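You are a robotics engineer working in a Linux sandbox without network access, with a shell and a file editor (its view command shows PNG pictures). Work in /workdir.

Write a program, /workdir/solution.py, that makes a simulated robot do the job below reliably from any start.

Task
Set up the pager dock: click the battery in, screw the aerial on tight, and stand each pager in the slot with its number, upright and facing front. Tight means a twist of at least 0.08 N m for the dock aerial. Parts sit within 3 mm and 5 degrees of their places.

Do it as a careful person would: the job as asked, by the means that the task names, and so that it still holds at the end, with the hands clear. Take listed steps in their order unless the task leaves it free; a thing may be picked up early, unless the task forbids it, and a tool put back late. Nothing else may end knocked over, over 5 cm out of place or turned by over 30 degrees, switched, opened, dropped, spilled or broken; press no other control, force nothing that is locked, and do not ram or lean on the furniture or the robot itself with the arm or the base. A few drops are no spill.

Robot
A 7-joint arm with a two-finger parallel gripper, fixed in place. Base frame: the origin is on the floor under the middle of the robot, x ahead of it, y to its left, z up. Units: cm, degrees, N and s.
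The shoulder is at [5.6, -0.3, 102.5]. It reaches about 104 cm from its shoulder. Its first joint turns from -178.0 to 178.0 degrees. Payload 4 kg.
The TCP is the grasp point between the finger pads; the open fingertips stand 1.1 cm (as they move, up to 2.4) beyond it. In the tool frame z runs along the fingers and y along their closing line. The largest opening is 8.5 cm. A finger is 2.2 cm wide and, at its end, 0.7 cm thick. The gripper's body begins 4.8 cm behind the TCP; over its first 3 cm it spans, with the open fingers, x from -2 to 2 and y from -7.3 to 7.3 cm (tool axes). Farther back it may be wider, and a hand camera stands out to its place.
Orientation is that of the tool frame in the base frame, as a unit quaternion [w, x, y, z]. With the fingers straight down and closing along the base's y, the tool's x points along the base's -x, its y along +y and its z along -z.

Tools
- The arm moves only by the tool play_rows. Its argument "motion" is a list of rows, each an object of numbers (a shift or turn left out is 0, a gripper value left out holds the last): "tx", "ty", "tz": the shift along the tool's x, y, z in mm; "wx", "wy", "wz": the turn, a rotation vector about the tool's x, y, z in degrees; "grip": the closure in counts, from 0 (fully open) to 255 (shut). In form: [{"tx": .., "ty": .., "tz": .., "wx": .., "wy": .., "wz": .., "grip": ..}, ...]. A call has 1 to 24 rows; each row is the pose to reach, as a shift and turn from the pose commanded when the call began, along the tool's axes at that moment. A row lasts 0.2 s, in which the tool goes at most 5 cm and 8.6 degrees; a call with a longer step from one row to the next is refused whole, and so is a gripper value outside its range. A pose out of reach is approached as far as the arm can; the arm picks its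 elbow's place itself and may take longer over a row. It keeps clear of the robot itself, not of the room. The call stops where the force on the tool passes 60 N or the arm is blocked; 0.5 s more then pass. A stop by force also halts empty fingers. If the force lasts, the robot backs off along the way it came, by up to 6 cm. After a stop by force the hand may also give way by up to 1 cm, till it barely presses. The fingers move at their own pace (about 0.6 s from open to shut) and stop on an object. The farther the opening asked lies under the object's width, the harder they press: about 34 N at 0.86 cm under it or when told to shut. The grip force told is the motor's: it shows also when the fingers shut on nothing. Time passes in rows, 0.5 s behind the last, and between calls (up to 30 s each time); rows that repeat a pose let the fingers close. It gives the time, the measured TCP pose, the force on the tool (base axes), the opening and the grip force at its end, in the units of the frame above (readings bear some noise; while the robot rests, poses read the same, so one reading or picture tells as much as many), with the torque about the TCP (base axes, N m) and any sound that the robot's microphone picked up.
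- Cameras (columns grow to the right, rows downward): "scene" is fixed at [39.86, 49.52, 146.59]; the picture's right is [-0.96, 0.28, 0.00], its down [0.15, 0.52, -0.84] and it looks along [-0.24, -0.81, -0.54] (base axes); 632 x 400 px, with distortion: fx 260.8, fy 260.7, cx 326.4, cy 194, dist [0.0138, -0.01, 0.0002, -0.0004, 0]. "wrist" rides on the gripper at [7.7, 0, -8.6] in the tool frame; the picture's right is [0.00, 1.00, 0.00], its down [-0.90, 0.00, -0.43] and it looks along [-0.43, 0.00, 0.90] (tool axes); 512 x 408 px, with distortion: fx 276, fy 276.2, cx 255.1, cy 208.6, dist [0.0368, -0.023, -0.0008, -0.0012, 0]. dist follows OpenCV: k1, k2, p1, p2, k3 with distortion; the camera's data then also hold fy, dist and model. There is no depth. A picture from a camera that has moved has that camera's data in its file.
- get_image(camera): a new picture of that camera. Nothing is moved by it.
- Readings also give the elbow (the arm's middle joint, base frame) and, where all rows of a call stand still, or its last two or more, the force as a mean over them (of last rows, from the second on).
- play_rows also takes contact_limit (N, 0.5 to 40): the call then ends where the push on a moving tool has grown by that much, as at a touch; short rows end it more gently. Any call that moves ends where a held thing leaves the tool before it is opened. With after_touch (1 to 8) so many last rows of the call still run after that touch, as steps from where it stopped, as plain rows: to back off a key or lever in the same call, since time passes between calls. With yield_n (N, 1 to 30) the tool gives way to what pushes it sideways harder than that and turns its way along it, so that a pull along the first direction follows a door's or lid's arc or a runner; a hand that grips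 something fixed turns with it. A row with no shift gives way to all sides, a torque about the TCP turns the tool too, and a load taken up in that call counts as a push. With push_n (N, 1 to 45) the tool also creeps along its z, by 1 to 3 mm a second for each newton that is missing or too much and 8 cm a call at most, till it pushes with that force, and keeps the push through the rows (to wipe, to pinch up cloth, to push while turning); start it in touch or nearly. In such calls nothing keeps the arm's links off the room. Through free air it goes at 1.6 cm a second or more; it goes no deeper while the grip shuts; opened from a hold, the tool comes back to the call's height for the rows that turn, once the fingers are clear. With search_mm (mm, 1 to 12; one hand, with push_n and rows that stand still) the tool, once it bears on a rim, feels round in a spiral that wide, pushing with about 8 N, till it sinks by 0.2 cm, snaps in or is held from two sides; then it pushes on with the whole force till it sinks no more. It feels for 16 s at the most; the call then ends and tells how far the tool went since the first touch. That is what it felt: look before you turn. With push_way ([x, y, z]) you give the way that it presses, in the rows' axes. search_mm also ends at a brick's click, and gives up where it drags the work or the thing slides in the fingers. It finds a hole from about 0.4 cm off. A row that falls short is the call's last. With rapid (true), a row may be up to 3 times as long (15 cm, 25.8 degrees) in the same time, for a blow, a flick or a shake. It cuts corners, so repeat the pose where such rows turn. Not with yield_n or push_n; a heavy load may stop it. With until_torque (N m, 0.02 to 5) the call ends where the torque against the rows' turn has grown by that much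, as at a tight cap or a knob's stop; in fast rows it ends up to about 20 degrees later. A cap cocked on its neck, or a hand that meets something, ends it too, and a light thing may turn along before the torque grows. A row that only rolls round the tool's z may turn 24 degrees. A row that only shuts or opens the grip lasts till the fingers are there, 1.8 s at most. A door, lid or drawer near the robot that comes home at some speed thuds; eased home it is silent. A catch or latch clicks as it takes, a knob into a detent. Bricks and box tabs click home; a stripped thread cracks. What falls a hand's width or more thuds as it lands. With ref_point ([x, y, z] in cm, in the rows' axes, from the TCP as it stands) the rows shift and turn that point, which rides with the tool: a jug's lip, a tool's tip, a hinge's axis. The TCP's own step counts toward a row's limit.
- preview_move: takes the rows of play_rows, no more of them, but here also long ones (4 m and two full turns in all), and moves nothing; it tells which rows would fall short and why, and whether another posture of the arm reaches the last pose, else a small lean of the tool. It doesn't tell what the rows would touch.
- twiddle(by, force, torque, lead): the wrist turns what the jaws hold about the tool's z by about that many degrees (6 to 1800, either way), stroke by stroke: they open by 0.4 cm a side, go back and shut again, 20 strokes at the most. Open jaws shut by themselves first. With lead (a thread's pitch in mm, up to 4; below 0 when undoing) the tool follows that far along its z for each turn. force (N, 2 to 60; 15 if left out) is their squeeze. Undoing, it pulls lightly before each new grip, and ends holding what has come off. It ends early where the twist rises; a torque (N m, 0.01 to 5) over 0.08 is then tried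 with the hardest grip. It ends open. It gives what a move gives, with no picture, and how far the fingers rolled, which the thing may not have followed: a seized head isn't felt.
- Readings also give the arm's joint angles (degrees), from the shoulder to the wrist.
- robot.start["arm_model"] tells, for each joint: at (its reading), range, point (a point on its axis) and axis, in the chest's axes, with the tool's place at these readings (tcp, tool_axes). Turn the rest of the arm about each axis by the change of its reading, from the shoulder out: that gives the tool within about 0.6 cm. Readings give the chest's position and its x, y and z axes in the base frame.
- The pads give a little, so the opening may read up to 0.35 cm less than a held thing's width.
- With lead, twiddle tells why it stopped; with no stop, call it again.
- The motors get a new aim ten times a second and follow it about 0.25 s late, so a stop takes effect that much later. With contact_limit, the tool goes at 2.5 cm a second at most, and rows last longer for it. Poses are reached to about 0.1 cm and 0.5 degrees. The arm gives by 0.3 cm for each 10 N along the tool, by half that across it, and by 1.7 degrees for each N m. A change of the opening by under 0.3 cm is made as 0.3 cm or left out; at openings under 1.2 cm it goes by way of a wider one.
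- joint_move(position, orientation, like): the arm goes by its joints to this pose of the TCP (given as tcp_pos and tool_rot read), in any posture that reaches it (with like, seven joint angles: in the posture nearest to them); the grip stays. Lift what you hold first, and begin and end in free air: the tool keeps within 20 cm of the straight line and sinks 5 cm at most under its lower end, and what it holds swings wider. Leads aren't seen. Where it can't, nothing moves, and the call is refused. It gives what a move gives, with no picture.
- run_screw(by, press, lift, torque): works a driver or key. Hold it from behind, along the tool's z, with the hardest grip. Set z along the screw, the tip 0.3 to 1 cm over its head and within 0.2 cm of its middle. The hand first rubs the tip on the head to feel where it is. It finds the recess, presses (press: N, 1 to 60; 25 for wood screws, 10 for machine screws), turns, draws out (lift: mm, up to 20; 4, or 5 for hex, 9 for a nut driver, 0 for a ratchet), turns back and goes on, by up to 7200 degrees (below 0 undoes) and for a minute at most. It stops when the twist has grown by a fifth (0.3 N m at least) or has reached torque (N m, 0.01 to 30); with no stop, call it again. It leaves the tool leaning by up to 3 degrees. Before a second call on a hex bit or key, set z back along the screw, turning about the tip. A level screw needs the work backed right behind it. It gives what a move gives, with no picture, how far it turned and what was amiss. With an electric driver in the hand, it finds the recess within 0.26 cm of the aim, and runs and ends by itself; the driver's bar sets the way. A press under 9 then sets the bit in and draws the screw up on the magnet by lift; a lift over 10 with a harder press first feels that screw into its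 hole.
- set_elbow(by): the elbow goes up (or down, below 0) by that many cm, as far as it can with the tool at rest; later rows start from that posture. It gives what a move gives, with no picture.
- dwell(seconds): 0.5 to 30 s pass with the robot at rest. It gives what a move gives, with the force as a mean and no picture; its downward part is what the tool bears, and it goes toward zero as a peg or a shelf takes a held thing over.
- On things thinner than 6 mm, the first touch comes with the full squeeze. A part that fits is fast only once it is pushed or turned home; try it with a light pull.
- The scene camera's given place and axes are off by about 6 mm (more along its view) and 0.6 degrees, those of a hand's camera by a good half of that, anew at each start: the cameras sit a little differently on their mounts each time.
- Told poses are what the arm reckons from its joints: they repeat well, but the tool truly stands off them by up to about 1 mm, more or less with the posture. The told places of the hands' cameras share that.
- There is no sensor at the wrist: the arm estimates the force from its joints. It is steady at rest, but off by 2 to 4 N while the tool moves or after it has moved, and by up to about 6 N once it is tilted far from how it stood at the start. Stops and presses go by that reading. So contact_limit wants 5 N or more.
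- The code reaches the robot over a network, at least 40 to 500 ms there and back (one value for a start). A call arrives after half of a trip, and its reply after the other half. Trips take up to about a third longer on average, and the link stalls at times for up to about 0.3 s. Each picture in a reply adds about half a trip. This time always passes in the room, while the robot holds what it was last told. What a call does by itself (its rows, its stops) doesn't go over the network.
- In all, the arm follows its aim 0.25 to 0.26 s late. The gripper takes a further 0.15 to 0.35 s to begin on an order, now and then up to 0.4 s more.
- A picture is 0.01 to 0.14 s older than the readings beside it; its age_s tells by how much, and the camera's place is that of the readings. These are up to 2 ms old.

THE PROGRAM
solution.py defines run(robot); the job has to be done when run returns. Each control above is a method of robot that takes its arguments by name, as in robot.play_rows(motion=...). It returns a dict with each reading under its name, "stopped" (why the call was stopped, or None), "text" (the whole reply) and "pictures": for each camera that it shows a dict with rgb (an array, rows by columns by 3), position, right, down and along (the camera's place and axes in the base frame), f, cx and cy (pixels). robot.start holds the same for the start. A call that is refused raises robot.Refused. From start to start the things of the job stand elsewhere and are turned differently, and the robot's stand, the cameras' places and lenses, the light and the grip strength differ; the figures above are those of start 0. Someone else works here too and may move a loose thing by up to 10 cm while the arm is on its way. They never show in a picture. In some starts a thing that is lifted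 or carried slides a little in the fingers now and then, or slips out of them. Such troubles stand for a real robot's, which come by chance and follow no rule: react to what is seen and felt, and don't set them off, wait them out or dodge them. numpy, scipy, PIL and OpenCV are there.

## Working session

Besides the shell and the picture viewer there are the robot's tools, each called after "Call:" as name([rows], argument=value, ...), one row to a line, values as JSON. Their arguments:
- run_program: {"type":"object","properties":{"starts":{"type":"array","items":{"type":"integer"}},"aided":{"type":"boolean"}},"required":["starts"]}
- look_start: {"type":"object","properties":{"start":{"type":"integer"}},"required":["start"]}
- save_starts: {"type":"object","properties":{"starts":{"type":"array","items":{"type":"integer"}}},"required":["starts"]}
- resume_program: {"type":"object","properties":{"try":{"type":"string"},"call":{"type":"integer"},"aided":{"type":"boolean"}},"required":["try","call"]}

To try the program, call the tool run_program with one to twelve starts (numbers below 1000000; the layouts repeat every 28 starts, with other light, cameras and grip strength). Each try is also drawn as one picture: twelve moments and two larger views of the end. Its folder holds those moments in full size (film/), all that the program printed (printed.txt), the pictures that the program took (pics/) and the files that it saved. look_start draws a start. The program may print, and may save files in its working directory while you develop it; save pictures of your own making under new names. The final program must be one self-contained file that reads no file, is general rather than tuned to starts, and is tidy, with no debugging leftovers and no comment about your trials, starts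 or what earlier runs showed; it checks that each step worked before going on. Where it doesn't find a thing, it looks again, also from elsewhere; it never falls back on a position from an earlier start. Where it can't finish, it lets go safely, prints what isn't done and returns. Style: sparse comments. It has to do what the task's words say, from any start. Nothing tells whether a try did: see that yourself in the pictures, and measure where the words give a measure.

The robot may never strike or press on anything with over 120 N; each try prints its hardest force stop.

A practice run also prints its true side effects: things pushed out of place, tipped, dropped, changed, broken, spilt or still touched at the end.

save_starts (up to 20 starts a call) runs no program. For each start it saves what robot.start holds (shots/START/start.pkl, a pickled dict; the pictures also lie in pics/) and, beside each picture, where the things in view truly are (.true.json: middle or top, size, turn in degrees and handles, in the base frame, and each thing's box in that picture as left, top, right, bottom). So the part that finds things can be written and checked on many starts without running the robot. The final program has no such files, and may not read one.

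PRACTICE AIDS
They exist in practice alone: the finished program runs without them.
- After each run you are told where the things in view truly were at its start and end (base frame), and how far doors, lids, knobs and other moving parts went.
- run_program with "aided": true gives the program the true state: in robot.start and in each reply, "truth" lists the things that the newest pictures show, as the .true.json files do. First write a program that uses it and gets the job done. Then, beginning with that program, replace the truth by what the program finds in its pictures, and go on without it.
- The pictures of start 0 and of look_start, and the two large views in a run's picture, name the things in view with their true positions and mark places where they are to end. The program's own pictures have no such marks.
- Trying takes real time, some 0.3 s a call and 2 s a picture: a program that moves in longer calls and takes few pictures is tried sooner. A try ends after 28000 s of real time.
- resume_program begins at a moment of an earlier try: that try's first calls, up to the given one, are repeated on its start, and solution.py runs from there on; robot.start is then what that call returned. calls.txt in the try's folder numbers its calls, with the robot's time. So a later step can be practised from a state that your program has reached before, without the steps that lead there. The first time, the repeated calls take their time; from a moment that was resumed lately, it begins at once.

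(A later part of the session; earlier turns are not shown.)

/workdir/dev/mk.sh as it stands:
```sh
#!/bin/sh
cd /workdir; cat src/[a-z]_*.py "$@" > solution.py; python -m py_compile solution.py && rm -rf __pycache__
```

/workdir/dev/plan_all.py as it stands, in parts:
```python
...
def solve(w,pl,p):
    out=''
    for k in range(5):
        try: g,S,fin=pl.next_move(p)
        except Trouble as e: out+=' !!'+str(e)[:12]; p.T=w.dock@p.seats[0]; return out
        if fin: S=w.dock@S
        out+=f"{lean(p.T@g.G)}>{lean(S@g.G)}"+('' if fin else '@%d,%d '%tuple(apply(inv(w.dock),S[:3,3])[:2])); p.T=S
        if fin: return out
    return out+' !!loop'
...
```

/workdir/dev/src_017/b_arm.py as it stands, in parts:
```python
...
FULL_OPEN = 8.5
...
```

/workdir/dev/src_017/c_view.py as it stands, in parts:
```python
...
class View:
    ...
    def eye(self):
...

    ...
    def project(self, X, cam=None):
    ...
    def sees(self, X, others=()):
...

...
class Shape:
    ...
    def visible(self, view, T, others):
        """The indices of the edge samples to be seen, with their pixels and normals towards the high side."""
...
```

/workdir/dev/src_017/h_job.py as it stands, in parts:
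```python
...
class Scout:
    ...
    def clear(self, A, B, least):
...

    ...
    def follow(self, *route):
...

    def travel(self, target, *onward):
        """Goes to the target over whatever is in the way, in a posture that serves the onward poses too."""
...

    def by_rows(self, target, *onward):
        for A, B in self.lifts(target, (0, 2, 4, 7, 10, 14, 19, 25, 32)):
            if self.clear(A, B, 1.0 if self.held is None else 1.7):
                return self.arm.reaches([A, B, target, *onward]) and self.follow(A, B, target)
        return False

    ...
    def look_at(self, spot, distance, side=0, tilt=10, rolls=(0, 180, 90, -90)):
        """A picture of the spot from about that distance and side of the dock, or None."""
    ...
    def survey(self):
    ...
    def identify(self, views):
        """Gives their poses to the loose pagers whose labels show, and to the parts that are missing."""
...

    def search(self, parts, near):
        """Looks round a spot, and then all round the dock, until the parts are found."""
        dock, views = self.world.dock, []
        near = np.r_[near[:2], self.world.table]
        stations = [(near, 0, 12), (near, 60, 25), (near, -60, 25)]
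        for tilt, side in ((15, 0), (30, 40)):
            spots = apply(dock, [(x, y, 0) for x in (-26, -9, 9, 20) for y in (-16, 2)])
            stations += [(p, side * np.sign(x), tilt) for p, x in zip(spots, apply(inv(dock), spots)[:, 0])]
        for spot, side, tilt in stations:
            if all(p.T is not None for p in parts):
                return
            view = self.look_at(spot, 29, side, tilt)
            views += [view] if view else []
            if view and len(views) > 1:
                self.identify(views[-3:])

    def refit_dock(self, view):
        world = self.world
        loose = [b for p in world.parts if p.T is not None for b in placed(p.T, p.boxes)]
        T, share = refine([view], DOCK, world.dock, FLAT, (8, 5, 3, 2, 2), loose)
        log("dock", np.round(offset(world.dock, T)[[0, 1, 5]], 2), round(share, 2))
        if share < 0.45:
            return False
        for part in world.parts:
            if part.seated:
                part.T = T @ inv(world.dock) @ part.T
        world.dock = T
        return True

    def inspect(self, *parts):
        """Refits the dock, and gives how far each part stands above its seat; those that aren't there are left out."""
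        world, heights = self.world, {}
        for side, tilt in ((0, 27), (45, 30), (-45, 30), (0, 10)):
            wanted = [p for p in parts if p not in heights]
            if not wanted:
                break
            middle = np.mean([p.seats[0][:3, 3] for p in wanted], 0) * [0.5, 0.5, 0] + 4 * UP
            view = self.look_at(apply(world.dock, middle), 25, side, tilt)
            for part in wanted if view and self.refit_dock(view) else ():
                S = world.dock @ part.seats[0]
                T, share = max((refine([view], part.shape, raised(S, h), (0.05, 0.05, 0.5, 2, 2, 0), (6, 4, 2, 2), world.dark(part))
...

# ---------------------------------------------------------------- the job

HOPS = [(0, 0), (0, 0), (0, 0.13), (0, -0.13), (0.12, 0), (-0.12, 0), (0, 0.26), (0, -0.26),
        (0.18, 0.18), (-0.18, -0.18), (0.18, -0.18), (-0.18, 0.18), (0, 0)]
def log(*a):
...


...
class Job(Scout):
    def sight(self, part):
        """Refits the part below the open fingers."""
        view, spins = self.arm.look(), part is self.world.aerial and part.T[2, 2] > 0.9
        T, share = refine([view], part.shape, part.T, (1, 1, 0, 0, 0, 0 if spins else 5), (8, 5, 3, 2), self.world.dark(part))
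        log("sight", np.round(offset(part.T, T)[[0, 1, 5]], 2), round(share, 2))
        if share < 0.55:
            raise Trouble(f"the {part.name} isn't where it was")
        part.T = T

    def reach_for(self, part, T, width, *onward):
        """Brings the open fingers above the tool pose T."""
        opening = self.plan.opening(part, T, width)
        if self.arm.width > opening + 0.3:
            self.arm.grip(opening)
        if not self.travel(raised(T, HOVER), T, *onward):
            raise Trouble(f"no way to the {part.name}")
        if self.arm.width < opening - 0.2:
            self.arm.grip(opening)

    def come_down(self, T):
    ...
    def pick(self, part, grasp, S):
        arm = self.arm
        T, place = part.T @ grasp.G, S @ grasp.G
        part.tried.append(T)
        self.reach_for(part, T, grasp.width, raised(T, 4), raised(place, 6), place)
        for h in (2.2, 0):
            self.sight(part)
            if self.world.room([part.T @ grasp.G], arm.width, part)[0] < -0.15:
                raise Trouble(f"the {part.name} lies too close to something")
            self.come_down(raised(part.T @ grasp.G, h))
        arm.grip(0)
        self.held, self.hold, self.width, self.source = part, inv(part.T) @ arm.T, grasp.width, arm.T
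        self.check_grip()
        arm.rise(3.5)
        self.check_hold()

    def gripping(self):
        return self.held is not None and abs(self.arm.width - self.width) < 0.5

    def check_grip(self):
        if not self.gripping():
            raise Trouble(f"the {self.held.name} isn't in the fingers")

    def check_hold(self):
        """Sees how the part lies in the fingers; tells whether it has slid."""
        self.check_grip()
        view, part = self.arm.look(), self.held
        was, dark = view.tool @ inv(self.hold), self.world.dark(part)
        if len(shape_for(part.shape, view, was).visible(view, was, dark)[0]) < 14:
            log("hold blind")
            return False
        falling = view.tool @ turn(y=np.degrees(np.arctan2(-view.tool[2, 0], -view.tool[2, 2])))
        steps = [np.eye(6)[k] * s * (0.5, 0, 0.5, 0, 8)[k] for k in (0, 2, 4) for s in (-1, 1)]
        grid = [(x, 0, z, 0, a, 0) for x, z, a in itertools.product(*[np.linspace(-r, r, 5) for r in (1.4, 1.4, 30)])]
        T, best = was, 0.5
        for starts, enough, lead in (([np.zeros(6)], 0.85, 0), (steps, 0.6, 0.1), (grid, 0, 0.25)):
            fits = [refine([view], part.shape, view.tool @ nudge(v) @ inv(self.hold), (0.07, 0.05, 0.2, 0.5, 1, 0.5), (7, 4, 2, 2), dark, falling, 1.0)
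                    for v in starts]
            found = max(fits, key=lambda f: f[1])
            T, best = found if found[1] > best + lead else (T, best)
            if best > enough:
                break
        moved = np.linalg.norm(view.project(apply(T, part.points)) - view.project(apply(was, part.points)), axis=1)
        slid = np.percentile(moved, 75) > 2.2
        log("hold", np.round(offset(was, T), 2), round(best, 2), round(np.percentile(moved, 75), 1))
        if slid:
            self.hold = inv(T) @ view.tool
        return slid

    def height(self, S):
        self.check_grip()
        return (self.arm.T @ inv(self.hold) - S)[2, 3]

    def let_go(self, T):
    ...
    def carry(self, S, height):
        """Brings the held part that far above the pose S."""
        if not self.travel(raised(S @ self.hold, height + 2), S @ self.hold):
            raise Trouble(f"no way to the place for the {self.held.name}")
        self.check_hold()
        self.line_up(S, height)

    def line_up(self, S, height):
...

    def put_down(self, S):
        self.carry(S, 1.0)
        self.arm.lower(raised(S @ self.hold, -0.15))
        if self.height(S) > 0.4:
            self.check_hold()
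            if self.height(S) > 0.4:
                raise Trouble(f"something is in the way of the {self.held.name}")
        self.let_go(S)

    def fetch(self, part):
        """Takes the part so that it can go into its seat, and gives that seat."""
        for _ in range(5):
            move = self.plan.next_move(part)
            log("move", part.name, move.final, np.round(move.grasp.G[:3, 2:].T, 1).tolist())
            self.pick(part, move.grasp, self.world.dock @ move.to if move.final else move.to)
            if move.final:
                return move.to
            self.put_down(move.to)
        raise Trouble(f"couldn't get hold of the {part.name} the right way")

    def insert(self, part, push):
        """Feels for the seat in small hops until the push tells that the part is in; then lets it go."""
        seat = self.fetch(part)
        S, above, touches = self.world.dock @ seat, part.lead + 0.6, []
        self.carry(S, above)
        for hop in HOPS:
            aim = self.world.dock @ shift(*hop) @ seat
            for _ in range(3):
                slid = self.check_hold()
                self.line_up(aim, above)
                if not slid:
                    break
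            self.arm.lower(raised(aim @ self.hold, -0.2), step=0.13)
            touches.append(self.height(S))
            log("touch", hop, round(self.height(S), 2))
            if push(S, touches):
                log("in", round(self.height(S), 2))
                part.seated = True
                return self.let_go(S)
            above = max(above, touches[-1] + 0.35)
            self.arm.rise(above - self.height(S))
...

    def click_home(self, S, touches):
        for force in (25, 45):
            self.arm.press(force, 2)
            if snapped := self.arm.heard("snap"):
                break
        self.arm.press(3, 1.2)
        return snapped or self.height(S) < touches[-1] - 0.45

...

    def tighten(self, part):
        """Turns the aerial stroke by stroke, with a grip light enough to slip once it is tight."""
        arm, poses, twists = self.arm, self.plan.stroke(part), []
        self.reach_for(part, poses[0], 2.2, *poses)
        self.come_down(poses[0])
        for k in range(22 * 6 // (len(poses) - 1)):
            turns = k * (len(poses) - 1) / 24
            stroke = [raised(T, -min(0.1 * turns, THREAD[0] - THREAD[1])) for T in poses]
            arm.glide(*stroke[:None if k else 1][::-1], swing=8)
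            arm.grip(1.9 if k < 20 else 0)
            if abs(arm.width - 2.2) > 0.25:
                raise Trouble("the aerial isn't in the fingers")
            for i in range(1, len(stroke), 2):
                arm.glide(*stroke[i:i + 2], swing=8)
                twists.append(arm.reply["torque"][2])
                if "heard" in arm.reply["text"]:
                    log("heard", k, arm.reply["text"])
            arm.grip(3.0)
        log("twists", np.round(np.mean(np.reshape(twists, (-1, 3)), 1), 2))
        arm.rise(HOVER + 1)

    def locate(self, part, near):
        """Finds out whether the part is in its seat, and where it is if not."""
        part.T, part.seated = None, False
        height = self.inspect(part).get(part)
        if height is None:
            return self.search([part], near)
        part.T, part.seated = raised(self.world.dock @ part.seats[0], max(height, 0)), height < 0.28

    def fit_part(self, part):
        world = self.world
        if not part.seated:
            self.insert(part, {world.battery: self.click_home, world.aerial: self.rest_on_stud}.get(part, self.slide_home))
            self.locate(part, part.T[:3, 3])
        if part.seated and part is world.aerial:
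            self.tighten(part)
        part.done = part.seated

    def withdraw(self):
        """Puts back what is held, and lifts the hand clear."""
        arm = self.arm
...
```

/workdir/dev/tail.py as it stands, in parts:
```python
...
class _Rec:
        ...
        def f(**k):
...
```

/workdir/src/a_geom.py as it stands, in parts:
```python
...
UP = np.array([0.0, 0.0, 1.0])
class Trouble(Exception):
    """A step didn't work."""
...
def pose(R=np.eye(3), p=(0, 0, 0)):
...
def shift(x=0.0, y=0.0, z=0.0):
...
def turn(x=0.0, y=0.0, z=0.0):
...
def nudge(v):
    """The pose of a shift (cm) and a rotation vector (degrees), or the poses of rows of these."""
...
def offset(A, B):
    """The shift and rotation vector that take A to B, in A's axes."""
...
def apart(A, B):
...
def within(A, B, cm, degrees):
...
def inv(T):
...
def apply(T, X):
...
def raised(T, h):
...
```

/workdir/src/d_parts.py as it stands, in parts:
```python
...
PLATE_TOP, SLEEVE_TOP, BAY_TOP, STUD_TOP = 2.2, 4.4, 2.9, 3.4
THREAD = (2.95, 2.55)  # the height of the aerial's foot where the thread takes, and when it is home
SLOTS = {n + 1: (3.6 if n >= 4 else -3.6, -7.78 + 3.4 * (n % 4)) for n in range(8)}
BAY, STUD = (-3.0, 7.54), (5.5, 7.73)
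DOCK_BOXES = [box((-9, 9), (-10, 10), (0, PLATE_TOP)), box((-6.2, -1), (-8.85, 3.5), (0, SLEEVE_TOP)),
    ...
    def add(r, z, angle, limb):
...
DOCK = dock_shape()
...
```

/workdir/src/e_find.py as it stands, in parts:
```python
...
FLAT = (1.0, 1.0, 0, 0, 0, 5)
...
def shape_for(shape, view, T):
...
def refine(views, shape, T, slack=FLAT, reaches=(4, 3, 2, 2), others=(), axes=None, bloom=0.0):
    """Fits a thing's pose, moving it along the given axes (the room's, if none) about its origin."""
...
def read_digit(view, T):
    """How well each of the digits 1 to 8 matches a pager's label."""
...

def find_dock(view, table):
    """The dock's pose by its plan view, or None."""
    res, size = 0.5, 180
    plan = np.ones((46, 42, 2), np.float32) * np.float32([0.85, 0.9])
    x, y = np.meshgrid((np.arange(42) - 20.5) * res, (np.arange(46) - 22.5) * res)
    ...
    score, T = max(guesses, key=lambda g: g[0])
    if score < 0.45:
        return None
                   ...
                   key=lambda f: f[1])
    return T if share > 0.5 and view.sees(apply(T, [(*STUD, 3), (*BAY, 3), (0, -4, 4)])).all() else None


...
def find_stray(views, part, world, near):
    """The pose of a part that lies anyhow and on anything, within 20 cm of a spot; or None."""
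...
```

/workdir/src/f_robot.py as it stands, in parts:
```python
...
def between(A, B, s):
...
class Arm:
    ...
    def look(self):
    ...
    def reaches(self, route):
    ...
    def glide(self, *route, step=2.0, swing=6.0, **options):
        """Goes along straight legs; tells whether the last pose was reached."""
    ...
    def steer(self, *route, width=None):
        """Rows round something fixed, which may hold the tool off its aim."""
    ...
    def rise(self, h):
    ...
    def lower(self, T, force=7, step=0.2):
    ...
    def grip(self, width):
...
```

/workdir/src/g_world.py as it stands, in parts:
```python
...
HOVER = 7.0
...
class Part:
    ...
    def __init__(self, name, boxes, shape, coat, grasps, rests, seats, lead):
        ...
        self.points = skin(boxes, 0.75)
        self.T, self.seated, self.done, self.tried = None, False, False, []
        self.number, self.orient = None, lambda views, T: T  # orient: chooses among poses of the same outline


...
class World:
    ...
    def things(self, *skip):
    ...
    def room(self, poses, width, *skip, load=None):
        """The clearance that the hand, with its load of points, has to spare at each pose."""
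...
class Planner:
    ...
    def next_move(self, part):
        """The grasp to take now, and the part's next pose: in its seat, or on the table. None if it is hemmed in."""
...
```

```bash
cd /workdir && python - <<'E'
p='src/h_job.py'; s=open(p).read()
def sub(a,b,new):
    global s
    i=s.index(a); j=s.index(b,i); s=s[:i]+new+s[j:]
s=s.replace('''    def by_rows(self, target, *onward):''','''    def reach(self, target, *onward):
        """Travels to the target, if need be by way of an open place."""
        if self.travel(target, *onward):
            return True
        spots = apply(self.world.dock, list(itertools.product((0, -8, 8), (-16, -8), (14, 20))))
        poses = [pose(self.arm.T[:3, :3], p) for p in spots]
        return any(self.by_rows(T) for T, room in zip(poses, self.room(poses)) if room > 2.5) and self.travel(target, *onward)

    def by_rows(self, target, *onward):''')
sub('    def search(self, parts, near):','# ---------------------------------------------------------------- the job','''    def search(self, parts, near):
        """Looks round a spot, and then all round the dock, until the parts are found."""
        world, views = self.world, []
        near = np.r_[near[:2], world.table]
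        stations = [(near, 0, 12), (near, 60, 28), (near, -60, 28), (near, 160, 25)]
        for tilt, side in ((15, 0), (30, 40)):
            spots = apply(world.dock, [(x, y, 0) for x in (-26, -9, 9, 20) for y in (-16, 2)])
            stations += [(p, side * np.sign(x), tilt) for p, x in zip(spots, apply(inv(world.dock), spots)[:, 0])]
        for spot, side, tilt in stations:
            if all(p.T is not None for p in parts):
                return
            view = self.look_at(spot, 29, side, tilt)
            if view is None:
                continue
            views.append(view)
            if len(views) > 1:
                self.identify(views[-3:])
            missing = [p for p in parts if p.T is None]
            seeing = [w for w in views if w.sees(spot[None])[0]][-5:]
            for part in missing if len(seeing) > 2 else ():
                if part.number is None or sum(p.number is not None for p in missing) == 1:
                    part.T = find_stray(seeing, part, world, spot)

    def refit_dock(self, view):
        world = self.world
        T, share = refine([view], DOCK, world.dock, FLAT, (8, 5, 3, 2, 2), world.things())
        if share < 0.5:
            found = find_dock(view, world.table, 0.3)
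            if found is not None:
                T, share = max((T, share + 0.1), refine([view], DOCK, found, others=world.things()), key=lambda f: f[1])
        log("dock", np.round(offset(world.dock, T)[[0, 1, 5]], 2), round(share, 2))
        if share < 0.45:
            return False
        T = between(world.dock, T, np.clip(np.dot(apart(world.dock, T), (1, 0.2)) / 0.4, 0.4, 1))
        for part in world.parts:
            if part.seated:
                part.T = T @ inv(world.dock) @ part.T
        world.dock = T
        return True

    def inspect(self, part):
        """Refits the dock, and gives how far the part stands above its seat; None if it isn't there."""
        world = self.world
        for side, tilt in ((0, 27), (45, 30), (-45, 30), (0, 10)):
            view = self.look_at(apply(world.dock, part.seats[0][:3, 3] * [0.5, 0.5, 0] + 4 * UP), 25, side, tilt)
            if view is None or not self.refit_dock(view):
                continue
            S = world.dock @ part.seats[0]
            T, share = max((refine([view], part.shape, raised(S, h), (0.1, 0.1, 0.5, 2, 2, 0), (6, 4, 2, 2), world.dark(part))
                            for h in np.arange(-0.2, part.lead + 0.3, 0.6)), key=lambda f: f[1])
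            log("seat", part.name, np.round(offset(pose(world.dock[:3, :3], S[:3, 3]), pose(T[:3, :3] @ part.seats[0][:3, :3].T, T[:3, 3])), 2), round(share, 2))
            height, named = T[2, 3] - S[2, 3], part.number in (None, read_digit(view, T).argmax() + 1)
            if share > 0.65 and named and height > -0.7 and within(raised(S, height), T, 0.35, 5):
                return height
        return None

    def locate(self, part, near):
        """Finds out whether the part is in its seat, and where it is if not."""
        was, part.T, part.seated = part.T, None, False
        by_seat = np.linalg.norm((near - apply(self.world.dock, part.seats[0][:3, 3]))[:2]) < 5
        height = self.inspect(part) if by_seat else None
        S = self.world.dock @ part.seats[0]
        if height is None:
            self.search([part], near)
        else:
            part.T = raised(S, height)
        if part.T is not None:
            part.seated = part.T[2, 3] < S[2, 3] + 0.28 and within(S, part.T, 0.35 if height is None else 1, 5)
            part.sure = was is not None and within(was, part.T, 0.5, 5)


''')
sub('    def sight(self, part):','    def reach_for(','''    def sight(self, part):
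        """Refits the part below the open fingers."""
        view, spins = self.arm.look(), part is self.world.aerial and part.T[2, 2] > 0.9
        T, share = refine([view], part.shape, part.T, (1, 1, 0, 0, 0, 0 if spins else 5), (8, 5, 3, 2), self.world.dark(part))
        log("sight", np.round(offset(part.T, T)[[0, 1, 5]], 2), round(share, 2))
        if share > (0.55 if part.T[2, 2] > 0.9 else 0.4):
            part.T = T
        elif not part.sure:
            raise Trouble(f"the {part.name} isn't where it was")

''')
s=s.replace('if not self.travel(raised(T, HOVER), T, *onward):','if not self.reach(raised(T, HOVER), T, *onward):')
s=s.replace('if not self.travel(raised(S @ self.hold, height + 2), S @ self.hold):','if not self.reach(raised(S @ self.hold, height + 2), S @ self.hold):')
s=s.replace('''        self.held, self.hold, self.width, self.source = part, inv(part.T) @ arm.T, grasp.width, arm.T
''','''        self.held, self.hold, self.width, self.source = part, inv(part.T) @ arm.T, grasp.width, arm.T
        part.sure = False
''')
sub('    def gripping(self):','    def height(self, S):','''    def check_grip(self):
        if abs(self.arm.width - self.width) > 0.5:
            raise Trouble(f"the {self.held.name} isn't in the fingers")

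    def check_hold(self):
        """Sees how the part lies in the fingers; tells whether it has slid. The aerial, dark on dark, goes by feel."""
        self.check_grip()
        if self.held is self.world.aerial:
            return False
        view, part = self.arm.look(), self.held
        was, dark = view.tool @ inv(self.hold), self.world.dark(part)
        if len(shape_for(part.shape, view, was).visible(view, was, dark)[0]) < 14:
            log("hold blind")
            return False
        falling = view.tool @ turn(y=np.degrees(np.arctan2(-view.tool[2, 0], -view.tool[2, 2])))
        tight, loose = (0.07, 0.05, 0.2, 0.5, 1, 0.5), (0.15, 0.05, 0.3, 0.5, 4, 0.5)
        steps = [np.eye(6)[k] * s * (0.5, 0, 0.5, 0, 8)[k] for k, s in ((0, 0), *itertools.product((0, 2, 4), (-1, 1)))]
        grid = [(x, 0, z, 0, a, 0) for x, z, a in itertools.product(*[np.linspace(-r, r, 5) for r in (1.4, 1.4, 30)])]
        T, best = was, 0.45
        for starts, slack, enough, lead in ((steps[:1], tight, 0.96, 0), (steps, loose, 0.6, 0.06), (grid, loose, 0, 0.25)):
            fits = [refine([view], part.shape, view.tool @ nudge(v) @ inv(self.hold), slack, (7, 4, 2, 2), dark, falling, 1.0)
                    for v in starts]
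            found = max(fits, key=lambda f: f[1] - 0.03 * np.dot(apart(was, f[0]), (1, 0.1)))
            T, best = found if found[1] > best + lead else (T, best)
            if best > enough:
                break
        moved = np.linalg.norm(view.project(apply(T, part.points)) - view.project(apply(was, part.points)), axis=1)
        slid = np.percentile(moved, 75) > 2.2 or not within(was, T, 0.25, 1.5)
        log("hold", np.round(offset(was, T), 2), round(best, 2), round(np.percentile(moved, 75), 1))
        if slid:
            self.hold = inv(T) @ view.tool
        return slid

''')
sub('    def put_down(self, S):','    def click_home(','''    def put_down(self, S):
        self.carry(S, 1.5)
        self.arm.lower(raised(S @ self.hold, -0.2))
        if self.height(S) > 0.4:
            self.check_hold()
            if self.height(S) > 1.0:
                raise Trouble(f"something is in the way of the {self.held.name}")
        self.let_go(S)

    def drag(self, part):
        arm, (start, end) = self.arm, self.plan.drag(part)
        arm.grip(0)
        if not self.reach(raised(start, HOVER), start, end):
            raise Trouble(f"no way to the {part.name}")
        arm.lower(raised(start, -1.0), 6)
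        arm.glide(end @ inv(start) @ arm.aim, step=0.3, push_n=8, push_way=(-arm.aim[2, :3]).tolist())
        self.withdraw()
        self.locate(part, end[:3, 3])

    def fetch(self, part):
        """Takes the part so that it can go into its seat, and gives that seat."""
        for _ in range(7):
            if part.T is None:
                break
            move = self.plan.next_move(part)
            if move is None:
                self.drag(part)
                continue
            log("move", part.name, move.final, np.round(move.grasp.G[:3, 2:].T, 1).tolist())
            self.pick(part, move.grasp, self.world.dock @ move.to if move.final else move.to)
            if move.final:
                return move.to
            self.put_down(move.to)
        raise Trouble(f"couldn't get hold of the {part.name} the right way")

    def insert(self, part, push, stride=1.0):
        """Feels for the seat in small hops until the push tells that the part is in; then lets it go."""
        seat = self.fetch(part)
        S, above, touches = self.world.dock @ seat, part.lead + 1.0, []
        self.carry(S, above)
        for hop in HOPS:
            aim = self.world.dock @ shift(*np.multiply(hop, stride)) @ seat
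            for _ in range(3):
                slid = bool(touches) and self.check_hold()
                self.line_up(aim, above)
                if not slid:
                    break
            self.arm.lower(raised(aim @ self.hold, -0.2), step=0.13)
            touches.append(self.height(S))
            log("touch", hop, round(self.height(S), 2))
            if push(S, touches):
                log("in", round(self.height(S), 2))
                part.seated = True
                return self.let_go(S)
            above = max(part.lead, *touches) + 0.55
            self.arm.rise(above - self.height(S))
        raise Trouble(f"the {part.name} doesn't go into its place")

''')
s=s[:s.index('    def tighten(self, part):')]+'''    def tighten(self, part):
        """Turns the aerial stroke by stroke, until it is home and the fingers slip on it."""
        arm, poses, twists = self.arm, self.plan.stroke(part), []
        self.reach_for(part, poses[0], 2.2, *poses)
        self.come_down(poses[0])
        depth = THREAD[0] - THREAD[1]
        for turns in np.arange(0, depth / PITCH + 3, (len(poses) - 1) / 24):
            stroke = [raised(T, -min(PITCH * turns, depth)) for T in poses]
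            arm.steer(*stroke[:None if turns else 1][::-1])
            arm.steer(width=0)
            if abs(arm.width - 2.2) > 0.3:
                raise Trouble("the aerial isn't in the fingers")
            for i in range(1, len(stroke), 2):
                arm.steer(*stroke[i:i + 2])
                twists.append(arm.reply["torque"][2])
                if "heard" in arm.reply["text"]:
                    log("heard", turns, arm.reply["text"])
            arm.steer(width=3.2)
            if turns > depth / PITCH + 0.2 and np.mean(twists[-6:]) > np.median(twists) + TIGHT * 1.5:
                break
        log("twists", np.round(np.mean(np.reshape(twists, (-1, len(stroke) // 2)), 1), 2))
        arm.rise(HOVER + 1)
        self.locate(part, part.T[:3, 3])
        if not part.seated or part.T[2, 3] > self.world.table + THREAD[1] + depth / 2:
            raise Trouble("the aerial hasn't gone down its thread")

    def fit_part(self, part):
        world = self.world
        if not part.seated:
            ways = {world.battery: (self.click_home,), world.aerial: (self.rest_on_stud, 1.6)}
            self.insert(part, *ways.get(part, (self.slide_home,)))
            self.locate(part, part.T[:3, 3])
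        if part.seated and part is world.aerial:
            self.tighten(part)
        part.done = part.seated

    def withdraw(self):
        """Puts back what is held, and lifts the hand clear; tells whether something was lost on the way."""
        arm, lost = self.arm, False
        if self.held is not None:
            arm.grip(0)
            lost = arm.width < 0.4
            if not lost:
                with contextlib.suppress(Trouble):
                    within(arm.T, self.source, 1, 5) or self.reach(raised(self.source, 3), self.source)
                arm.lower(raised(arm.aim, min(0, self.source[2, 3] - arm.T[2, 3]) - 0.2))
                self.width = arm.width
                self.let_go(arm.T @ inv(self.hold))
        elif arm.width > 0.4 and arm.reply["gripper_force"] > 5:
            arm.grip(arm.width + 1)
        self.held = None
        if self.world.table is not None and arm.T[2, 3] < self.world.table + 16:
            arm.rise(self.world.table + 17 - arm.T[2, 3])
        arm.grip(FULL_OPEN)
        return lost

    def place(self, part):
        near = apply(self.world.dock, part.seats[0][:3, 3]) if part.T is None else None
        for _ in range(7):
            try:
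                if near is not None:
                    self.locate(part, near)
                if part.T is None or part.done:
                    return
                near = None
                self.fit_part(part)
            except Trouble as trouble:
                print(f"Trouble: {trouble}.")
                log("TROUBLE", trouble)
                here = self.arm.T
                near = (here if self.withdraw() or part.T is None else part.T)[:3, 3]
                if isinstance(trouble, Cramped):
                    return

    def work(self):
        world = self.world
        self.survey()
        for part in 2 * ([world.battery, world.aerial] + [world.pagers[n] for n in (4, 8, 3, 7, 2, 6, 1, 5)]):
            self.place(part)
        self.travel(raised(self.arm.T, 8))


def run(robot):
    job = Job(robot)
    try:
        job.work()
    except (Trouble, robot.Refused) as trouble:
        print(f"Stopped: {trouble}.")
    job.withdraw()
    missing = [p.name for p in job.world.parts if not p.done]
    print(f"Not done: {', '.join(missing)}." if missing else "The dock is set up.")
'''
open(p,'w').write(s)
p='src/d_parts.py'; s=open(p).read()
s=s.replace('''THREAD = (2.95, 2.55)  # the height of the aerial's foot where the thread takes, and when it is home
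''','''THREAD = (2.95, 2.55)  # the height of the aerial's foot where the thread takes, and when it is home
PITCH, TIGHT = 0.1, 0.08  # cm, N m
''')
open(p,'w').write(s)
p='src/g_world.py'; s=open(p).read()
s=s.replace('''        self.T, self.seated, self.done, self.tried = None, False, False, []
''','''        self.T, self.sure, self.seated, self.done, self.tried = None, False, False, False, []
''')
open(p,'w').write(s)
p='src/e_find.py'; s=open(p).read()
s=s.replace('def find_dock(view, table):','def find_dock(view, table, least=0.45):').replace('    if score < 0.45:','    if score < least:')
s=s.replace('''    return T if share > 0.5 and view.sees''','''    return T if share > least and view.sees''')
open(p,'w').write(s)
E
sed -i 's/g,S,fin=pl.next_move(p)$/g,S,fin=pl.next_move(p)/; s/except Trouble as e: out+=/except (Trouble,TypeError) as e: out+=/' dev/plan_all.py; timeout 570 python dev/plan_all.py 0 1 2 7 10 12 14 25
```

```text
0 b:12>12 a:30>30 S7/20 4:25>65 8:25>65 3:25>65 7:25>65 2:15>15@-18,-16 25>65 6:0>0@-24,-10 25>65 1:25>65 5:0>0@14,-16 30>60 15s
1 b:12>12 a:7>7@-20,-18 35>62@-22,-4 15>15 S7/10 4:25>65 8:25>65 3:25>65 7:30>60 2:15>15@-15,-18 30>60 6:35>55 1:0>0@3,-21 45>45 5:0>0@18,-6 35>55 26s
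2 b:32>32 a:30>30 S7/30 4:25>65 8:0>0@8,-17 25>65 3:25>65 7:25>65 2:15>15@-12,-20 55>35 6:25>65 1:25>65 5:15>15@14,-14 25>65 13s
7 b:12>12 a:7>7@-25,-14 35>62@-23,-12 15>15 S7/10 4:25>65 8:25>65 3:25>65 7:25>65 2:0>0@-19,-16 40>50 6:0>0@-27,-8 55>35 1:35>55 5:0>0@16,-14 35>55 24s
10 b:0>0 a:15>15 S7/0 4:35>55 8:25>65 3:25>65 7:40>50 2:15>15@-14,-18 25>65 6:0>0@-23,-15 30>60 1:25>65 5:25>65 12s
12 b:0>0 a:0>0 S7/0 4:30>60 8:30>60 3:35>55 7:40>50 2:30>30@-16,-18 55>35 6:0>0@-23,-11 40>50 1:0>0@2,-20 55>35 5:0>0@17,-5 45>45 19s
14 b:12>12 a:35>62@-23,-5 15>15 S7/10 4:25>65 8:30>60 3:25>65 7:30>60 2:0>0@-14,-17 25>65 6:30>60 1:30>60 5:0>0@15,-14 40>50 17s
25 b:0>0 a:15>15 S7/0 4:30>60 8:30>60 3:30>60 7:40>50 2:15>15@-16,-17 40>50 6:0>0@-22,-15 45>45 1:0>0@3,-19 55>35 5:0>0@15,-15 55>35 19s
```

```bash
cd /workdir && cat > dev/drops.py <<'E'

# ---- dev: lets each part fall once on its way
_carry=Job.carry; _fell=set(); _rng=np.random.default_rng(5)
def _c(s,S,height):
    if s.held.name not in _fell and S[2,3]>s.world.table+2.9:
        _fell.add(s.held.name); A=s.arm.aim; B=raised(S@s.hold,height+2); f=_rng.uniform(.15,.8); M=between(A,B,f)
        for h in (0,2,4,6,9):
            if s.clear(A,raised(A,h),0) and s.clear(raised(A,h),raised(M,h),1.2) and s.arm.reaches([raised(A,h),raised(M,h)]):
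                s.follow(raised(A,h),raised(M,h)); break
        log('DROP',s.held.name,round(f,2),np.round(apply(inv(s.world.dock),s.arm.T[:3,3]),1))
        s.arm.grip(s.width+1.5); s.arm.robot.dwell(seconds=1); raise Trouble('dropped')
    _carry(s,S,height)
Job.carry=_c
_loc=Scout.locate
def _l(s,part,near):
    _loc(s,part,near)
    if not part.seated: log('located',part.name,None if part.T is None else (np.round(part.T[:3,3],1).tolist(),np.round(apply(inv(s.world.dock),part.T[:3,3]),1).tolist(),'up',np.round(part.T[2,:3],2).tolist()))
Scout.locate=_l
E
dev/mk.sh dev/drops.py dev/tail.py
```

```text
(no output)
```

Call:
run_program(starts=[10], aided=true)

```text
start 10: the program ran to its end; ended at 5298 s after 2486 calls; force stops 3, the hardest at 73 N; side effects: none; picture: runs/018_start10/film.png
truly, at the start (base frame, cm): number six pager middle [33.4, 54.2, 91.6], turned -80.0 degrees; number three pager middle [31.5, 45.8, 91.6], turned -110.0 degrees; number eight pager middle [32.3, 34.0, 91.6], turned -79.0 degrees; number one pager middle [31.2, 26.2, 91.6], turned -92.0 degrees; number four pager middle [30.9, 17.3, 91.6], turned -88.0 degrees; number seven pager middle [30.6, 9.9, 91.6], turned -86.0 degrees; number two pager middle [47.5, 44.9, 91.6], turned -91.0 degrees; number five pager middle [48.9, 11.0, 91.6], turned -93.0 degrees; dock battery middle [67.7, 17.4, 92.0], turned 93.0 degrees; dock aerial middle [45.1, 53.2, 94.4], turned -96.0 degrees
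truly, at the end (base frame, cm): number six pager middle [46.1, 25.4, 97.7], turned -90.0 degrees; number three pager middle [49.3, 32.6, 97.7], turned -90.0 degrees; number eight pager middle [52.9, 25.4, 97.7], turned -90.0 degrees; number one pager middle [42.7, 32.6, 97.7], turned -90.0 degrees; number four pager middle [53.6, 33.0, 97.9], turned -100.0 degrees; number seven pager middle [49.5, 25.4, 97.7], turned -90.0 degrees; number two pager middle [46.1, 32.6, 97.7], turned -90.0 degrees; number five pager middle [42.7, 25.4, 97.7], turned -90.0 degrees; dock battery middle [58.7, 13.3, 92.0], turned -60.0 degrees; dock aerial middle [51.7, 33.8, 98.1], turned -102.0 degrees; pager dock middle [50.5, 29.0, 93.1], turned -90.0 degrees; lid middle [57.5, 45.0, 111.9], turned -90.0 degrees; rubber stamp middle [66.3, 33.7, 94.8], turned -89.0 degrees; water bottle middle [57.5, 45.0, 101.5], turned -90.0 degrees; power slider middle [80.8, 19.0, 102.6], slid to 1.2 (shut 0.0, open 1.2); print key middle [80.8, 12.4, 102.2], slid to -0.0 (shut 0.0, open 0.2)
truly, parts that move: microwave door turns from 0 (shut) to 100 (open) degrees: 0 at the start, 0 to 0 on the way, -0 at the end; power slider slides from 0 (shut) to 12 (open) mm: 12 at the start, 12 to 12 on the way, 12 at the end; print key slides from 0 (shut) to 2 (open) mm: -0 at the start, -0 to -0 on the way, -0 at the end; paper lid turns from 0 (shut) to 100 (open) degrees: -0 at the start, -0 to -0 on the way, -0 at the end; microwave turntable turns from 0 (shut) to 90 (open) degrees: 0 at the start, 0 to 0 on the way, 0 at the end
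Trouble: the battery isn't where it was.
Trouble: the battery isn't where it was.
Trouble: dropped.
Trouble: the fingers met something.
Trouble: the arm was stopped on its way.
Trouble: the fingers met something.
Trouble: the arm was stopped on its way.
Trouble: dropped.
Trouble: the arm was stopped on its way.
Trouble: the arm was stopped on its way.
Trouble: the arm was stopped on its way.
Trouble: the arm was stopped on its way.
Trouble: no room for the hand at the aerial.
Trouble: dropped.
Trouble: couldn't get hold of the pager 8 the right way.
Trouble: couldn't get hold of the pager 8 the right way.
Trouble: couldn't get hold of the pager 8 the right way.
Trouble: couldn't get hold of the pager 8 the right way.
Trouble: couldn't get hold of the pager 8 the right way.
Trouble: couldn't get hold of the pager 8 the right way.
Trouble: couldn't get hold of the pager 8 the right way.
Trouble: dropped.
Trouble: dropped.
Trouble: dropped.
Trouble: the pager 2 has slid too far in the fingers.
Trouble: dropped.
Trouble: dropped.
Trouble: dropped.
Trouble: no way to the place for the battery.
Trouble: no way to the place for the battery.
Trouble: no way to the place for the battery.
Trouble: no way to the place for the battery.
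Trouble: no way to the place for the battery.
Trouble: couldn't get hold of the battery the right way.
Trouble: the fingers met something.
Trouble: no room for the hand at the aerial.
Trouble: the pager 4 doesn't go into its place.
Trouble: dropped.
Not done: battery, aerial, pager 4.
cpu 435
```

```bash
cd /workdir; grep -vE " hold | sight | dock | seat " runs/018_start10/log.txt | cut -c1-175 | head -120
```

```text
27 move battery True [[0.0, 0.0, -1.0], [0.0, 0.0, 1.8]]
33 TROUBLE the battery isn't where it was
41 located battery ([71.9, 12.4, 92.0], [16.4, 21.5, 1.1], 'up', [0.0, 0.0, 1.0])
41 move battery True [[0.0, 0.0, -1.0], [0.0, 0.0, 1.8]]
47 TROUBLE the battery isn't where it was
58 stray battery [[1.39, 0.71], [1.31, 0.59], [1.39, 0.71], [1.31, 0.59], [1.39, 0.71], [1.31, 0.59]]
58 located battery ([71.9, 12.5, 92.3], [16.3, 21.5, 1.4], 'up', [0.11, -0.14, 0.98])
58 move battery True [[-0.2, 0.0, -1.0], [0.2, -0.0, 2.3]]
69 DROP battery 0.67 [ 3.6 12.  10.8]
71 TROUBLE dropped
83 stray battery [[0.87, 0.88], [0.87, 0.87], [0.87, 0.88], [0.87, 0.87], [0.87, 0.87], [0.87, 0.87]]
83 located battery ([64.6, 25.7, 92.6], [3.1, 14.2, 1.8], 'up', [-0.0, 1.0, 0.0])
97 located battery ([65.7, 19.7, 92.6], [9.1, 15.3, 1.8], 'up', [0.0, 1.0, 0.0])
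97 move battery False [[0.0, -0.9, 0.5], [0.0, 0.8, -1.1]]
113 move battery False [[0.0, -0.7, -0.7], [0.0, 0.6, 1.4]]
126 TROUBLE the fingers met something
134 located battery ([61.7, 16.3, 92.6], [12.5, 11.3, 1.8], 'up', [0.0, 1.0, 0.0])
134 move battery False [[0.0, -0.9, -0.5], [0.0, 0.8, 1.1]]
146 TROUBLE the arm was stopped on its way
161 located battery ([61.8, 16.1, 92.6], [12.7, 11.4, 1.8], 'up', [0.0, 1.0, 0.0])
161 move battery False [[0.0, -0.7, -0.7], [0.0, 0.6, 1.4]]
168 TROUBLE the fingers met something
176 located battery ([61.8, 16.2, 92.6], [12.6, 11.4, 1.8], 'up', [0.0, 1.0, 0.0])
176 move battery False [[0.0, -0.9, -0.5], [0.0, 0.8, 1.1]]
189 TROUBLE the arm was stopped on its way
198 move aerial True [[0.1, 0.2, -1.0], [-0.2, -0.3, 2.9]]
210 DROP aerial 0.68 [-4.   3.3 17.4]
212 TROUBLE dropped
223 stray aerial [[0.34, 0.14], [0.31, 0.14], [0.28, 0.0], [0.32, 0.07], [0.31, 0.04], [0.37, 0.06]]
227 stray aerial [[0.13, 0.07], [0.1, 0.0], [0.28, 0.03], [0.23, 0.05], [0.29, 0.05], [0.26, 0.06]]
234 stray aerial [[0.52, 0.03], [0.16, 0.05], [0.54, 0.03], [0.14, 0.05], [0.36, 0.06], [0.34, 0.0]]
237 stray aerial [[-0.27, 0.0], [-0.86, 0.0], [-0.07, 0.12], [-0.25, 0.11], [-0.14, 0.15], [-0.22, 0.11]]
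240 stray aerial [[0.37, 0.05], [0.08, 0.07], [0.54, 0.03], [0.37, 0.05], [0.41, 0.06], [0.27, 0.04]]
246 stray aerial [[0.22, 0.27], [0.2, 0.26], [-0.04, 0.33], [0.19, 0.33], [0.21, 0.28], [0.17, 0.27]]
252 stray aerial [[0.26, 0.09], [-0.0, 0.1], [0.02, 0.26], [0.25, 0.25], [0.1, 0.37], [0.01, 0.11]]
255 stray aerial [[-0.01, 0.24], [-0.12, 0.14], [-0.02, 0.25], [-0.12, 0.14], [-0.02, 0.24], [-0.13, 0.14]]
258 stray aerial [[-0.07, 0.08], [0.27, 0.13], [0.15, 0.14], [0.03, 0.09], [0.49, 0.09], [0.42, 0.11]]
261 stray aerial [[-0.1, 0.27], [-0.22, 0.0], [-0.07, 0.26], [-0.13, 0.0], [-0.09, 0.27], [-0.13, 0.0]]
264 stray aerial [[0.26, 0.17], [0.25, 0.14], [0.08, 0.13], [0.24, 0.1], [0.21, 0.18], [0.18, 0.09]]
267 stray aerial [[-0.03, 0.25], [0.21, 0.26], [-0.03, 0.24], [0.23, 0.22], [-0.27, 0.27], [0.28, 0.17]]
270 stray aerial [[0.17, 0.36], [0.18, 0.34], [0.17, 0.36], [0.18, 0.34], [0.17, 0.38], [0.18, 0.35]]
282 stray aerial [[-0.15, 0.29], [0.13, 0.25], [-0.01, 0.22], [0.15, 0.2], [-0.11, 0.26], [0.15, 0.19]]
285 located aerial ([62.3, -12.9, 90.9], [41.7, 12.0, 0.0], 'up', [0.0, 0.0, 1.0])
285 move aerial True [[0.0, 0.0, -1.0], [0.0, 0.0, 2.7]]
290 TROUBLE the arm was stopped on its way
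296 TROUBLE the arm was stopped on its way
307 stray aerial [[0.43, 0.22], [0.25, 0.14], [0.43, 0.32], [0.46, 0.23], [0.24, 0.22], [0.26, 0.14]]
312 TROUBLE the arm was stopped on its way
322 stray aerial [[0.4, 0.21], [0.39, 0.1], [0.4, 0.26], [0.4, 0.13], [0.39, 0.2], [0.39, 0.1]]
324 TROUBLE the arm was stopped on its way
331 located aerial ([68.0, 36.9, 92.0], [-8.1, 17.5, 1.1], 'up', [0.0, -0.99, -0.12])
331 TROUBLE no room for the hand at the aerial
332 move pager 4 True [[0.0, -0.6, -0.8], [0.0, 2.1, 1.9]]
344 DROP pager 4 0.48 [ 4.2 -8.8 10. ]
346 TROUBLE dropped
354 located pager 4 ([39.0, 24.3, 94.3], [4.6, -11.4, 3.4], 'up', [0.0, 0.62, 0.79])
354 move pager 4 True [[0.0, -0.7, -0.7], [0.0, 2.2, 1.8]]
372 touch (0, 0) 1.63
375 in 0.12
394 stray pager 4 [[0.73, 0.22], [0.73, 0.22], [0.74, 0.22], [0.73, 0.22]]
397 stray pager 4 [[0.62, 0.67], [-0.04, 0.13]]
397 located pager 4 ([55.2, 30.6, 95.7], [-1.7, 4.7, 4.8], 'up', [-0.11, 0.37, -0.92])
397 move pager 4 False [[-0.0, -0.5, 0.9], [0.0, 3.5, -1.9]]
414 move pager 4 True [[0.0, -1.0, -0.0], [0.0, 4.6, 0.0]]
432 touch (0, 0) 1.38
435 in 1.35
457 stray pager 4 [[0.72, 1.0], [0.65, 0.41]]
457 located pager 4 ([64.9, 28.0, 92.8], [0.8, 14.4, 1.9], 'up', [0.01, -0.25, 0.97])
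457 move pager 4 False [[0.0, 0.5, -0.9], [0.0, -4.3, 1.9]]
475 move pager 4 True [[0.0, -0.7, -0.7], [0.0, 2.2, 1.8]]
493 touch (0, 0) -0.17
493 in -0.17
516 located pager 4 ([58.5, 27.3, 94.6], [1.6, 8.0, 3.7], 'up', [-0.1, -0.09, 0.99])
516 move pager 4 True [[0.0, -0.4, -0.9], [0.0, 0.6, 1.9]]
533 touch (0, 0) 1.16
536 in 1.17
569 located pager 4 ([58.3, 27.3, 94.9], [1.6, 7.8, 4.1], 'up', [0.08, 0.03, 1.0])
569 move pager 4 True [[0.0, -0.4, -0.9], [0.0, 0.6, 1.9]]
587 touch (0, 0) -0.23
587 in -0.23
606 located pager 4 ([55.7, 24.0, 95.1], [4.8, 5.2, 4.2], 'up', [0.58, 0.0, 0.81])
620 located pager 4 ([55.7, 24.1, 95.1], [4.8, 5.2, 4.3], 'up', [0.59, 0.01, 0.81])
632 located pager 4 ([55.7, 24.1, 95.1], [4.8, 5.2, 4.2], 'up', [0.59, 0.01, 0.81])
646 located pager 4 ([55.7, 24.1, 95.1], [4.8, 5.2, 4.2], 'up', [0.58, 0.0, 0.81])
660 located pager 4 ([55.7, 24.1, 95.1], [4.8, 5.2, 4.2], 'up', [0.59, 0.01, 0.81])
674 located pager 4 ([56.4, 18.5, 93.5], [10.3, 6.0, 2.6], 'up', [0.16, -0.31, 0.94])
674 move pager 4 False [[0.0, 0.0, -1.0], [0.0, 3.8, 1.7]]
690 move pager 4 True [[0.0, -0.5, -0.9], [0.0, 2.0, 1.9]]
707 touch (0, 0) 2.14
715 touch (0, 0) -0.42
715 in -0.42
738 stray pager 4 [[0.4, 0.12], [0.32, 0.1], [0.29, 0.13], [0.32, 0.11], [0.45, 0.12], [0.18, 0.04]]
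741 stray pager 4 [[0.44, 0.12], [0.36, 0.07], [0.38, 0.12], [0.36, 0.08]]
747 stray pager 4 [[0.22, 0.11], [0.36, 0.07], [0.48, 0.1], [0.49, 0.08]]
750 stray pager 4 [[-0.05, 0.26], [-0.6, 0.07], [-0.06, 0.59], [-0.74, 0.11], [-0.07, 0.16], [-0.62, 0.0]]
753 stray pager 4 [[0.3, 0.08], [0.4, 0.07], [0.14, 0.12], [0.31, 0.07], [0.27, 0.09], [0.35, 0.06]]
756 stray pager 4 [[-0.07, 0.72], [-0.63, 0.13], [0.01, 0.13], [-0.49, 0.0], [-0.3, 0.19], [-0.53, 0.17]]
759 stray pager 4 [[0.4, 0.34], [0.32, 0.23], [0.36, 0.23], [0.33, 0.21]]
762 stray pager 4 [[-0.53, 0.11], [-0.1, 0.15], [-0.08, 0.21], [-0.06, 0.07], [-0.19, 0.13], [-0.02, 0.13]]
765 stray pager 4 [[0.42, 0.22], [0.57, 0.15], [0.59, 0.16], [0.56, 0.16], [0.57, 0.18], [0.55, 0.18]]
768 stray pager 4 [[-0.03, 0.18], [-0.34, 0.04], [-0.08, 0.15], [-0.67, 0.05], [-0.15, 0.2], [-0.84, 0.05]]
770 stray pager 4 [[-0.33, 0.12], [0.33, 0.07], [-0.04, 0.13], [0.35, 0.08], [-0.09, 0.1], [0.35, 0.04]]
772 located pager 4 ([53.8, 28.8, 97.4], [0.1, 3.3, 6.5], 'up', [-0.93, 0.3, -0.2])
786 located pager 8 ([33.6, 36.0, 91.6], [-7.1, -17.0, 0.8], 'up', [0.0, 0.0, 1.0])
799 located pager 8 ([31.2, 37.0, 91.6], [-8.0, -19.4, 0.8], 'up', [0.0, 0.0, 1.0])
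813 located pager 8 ([28.7, 36.9, 91.6], [-8.0, -21.8, 0.8], 'up', [0.0, 0.0, 1.0])
827 located pager 8 ([31.2, 37.0, 91.6], [-8.1, -19.3, 0.8], 'up', [0.0, 0.0, 1.0])
841 located pager 8 ([28.9, 37.0, 91.6], [-8.0, -21.6, 0.8], 'up', [0.0, 0.0, 1.0])
854 located pager 8 ([31.4, 37.1, 91.6], [-8.1, -19.2, 0.8], 'up', [0.0, 0.0, 1.0])
867 located pager 8 ([29.0, 36.9, 91.6], [-8.0, -21.6, 0.8], 'up', [0.0, 0.0, 1.0])
874 located pager 8 ([28.9, 36.9, 91.6], [-8.0, -21.6, 0.8], 'up', [0.0, 0.0, 1.0])
888 located pager 8 ([31.4, 37.0, 91.6], [-8.1, -19.2, 0.8], 'up', [0.0, 0.0, 1.0])
901 located pager 8 ([28.9, 37.0, 91.6], [-8.1, -21.6, 0.8], 'up', [0.0, 0.0, 1.0])
915 located pager 8 ([26.6, 37.9, 91.6], [-8.9, -23.9, 0.8], 'up', [0.0, 0.0, 1.0])
928 located pager 8 ([26.2, 35.4, 91.6], [-6.4, -24.4, 0.8], 'up', [0.0, 0.0, 1.0])
942 located pager 8 ([28.5, 35.5, 91.6], [-6.5, -22.0, 0.8], 'up', [0.0, 0.0, 1.0])
956 located pager 8 ([31.0, 35.5, 91.6], [-6.5, -19.5, 0.8], 'up', [0.0, 0.0, 1.0])
969 located pager 8 ([33.6, 35.5, 91.6], [-6.5, -17.0, 0.8], 'up', [0.0, 0.0, 1.0])
975 located pager 8 ([33.6, 35.4, 91.6], [-6.5, -17.0, 0.8], 'up', [0.0, 0.0, 1.0])
989 located pager 8 ([31.3, 36.2, 91.6], [-7.2, -19.3, 0.8], 'up', [0.0, 0.0, 1.0])
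```

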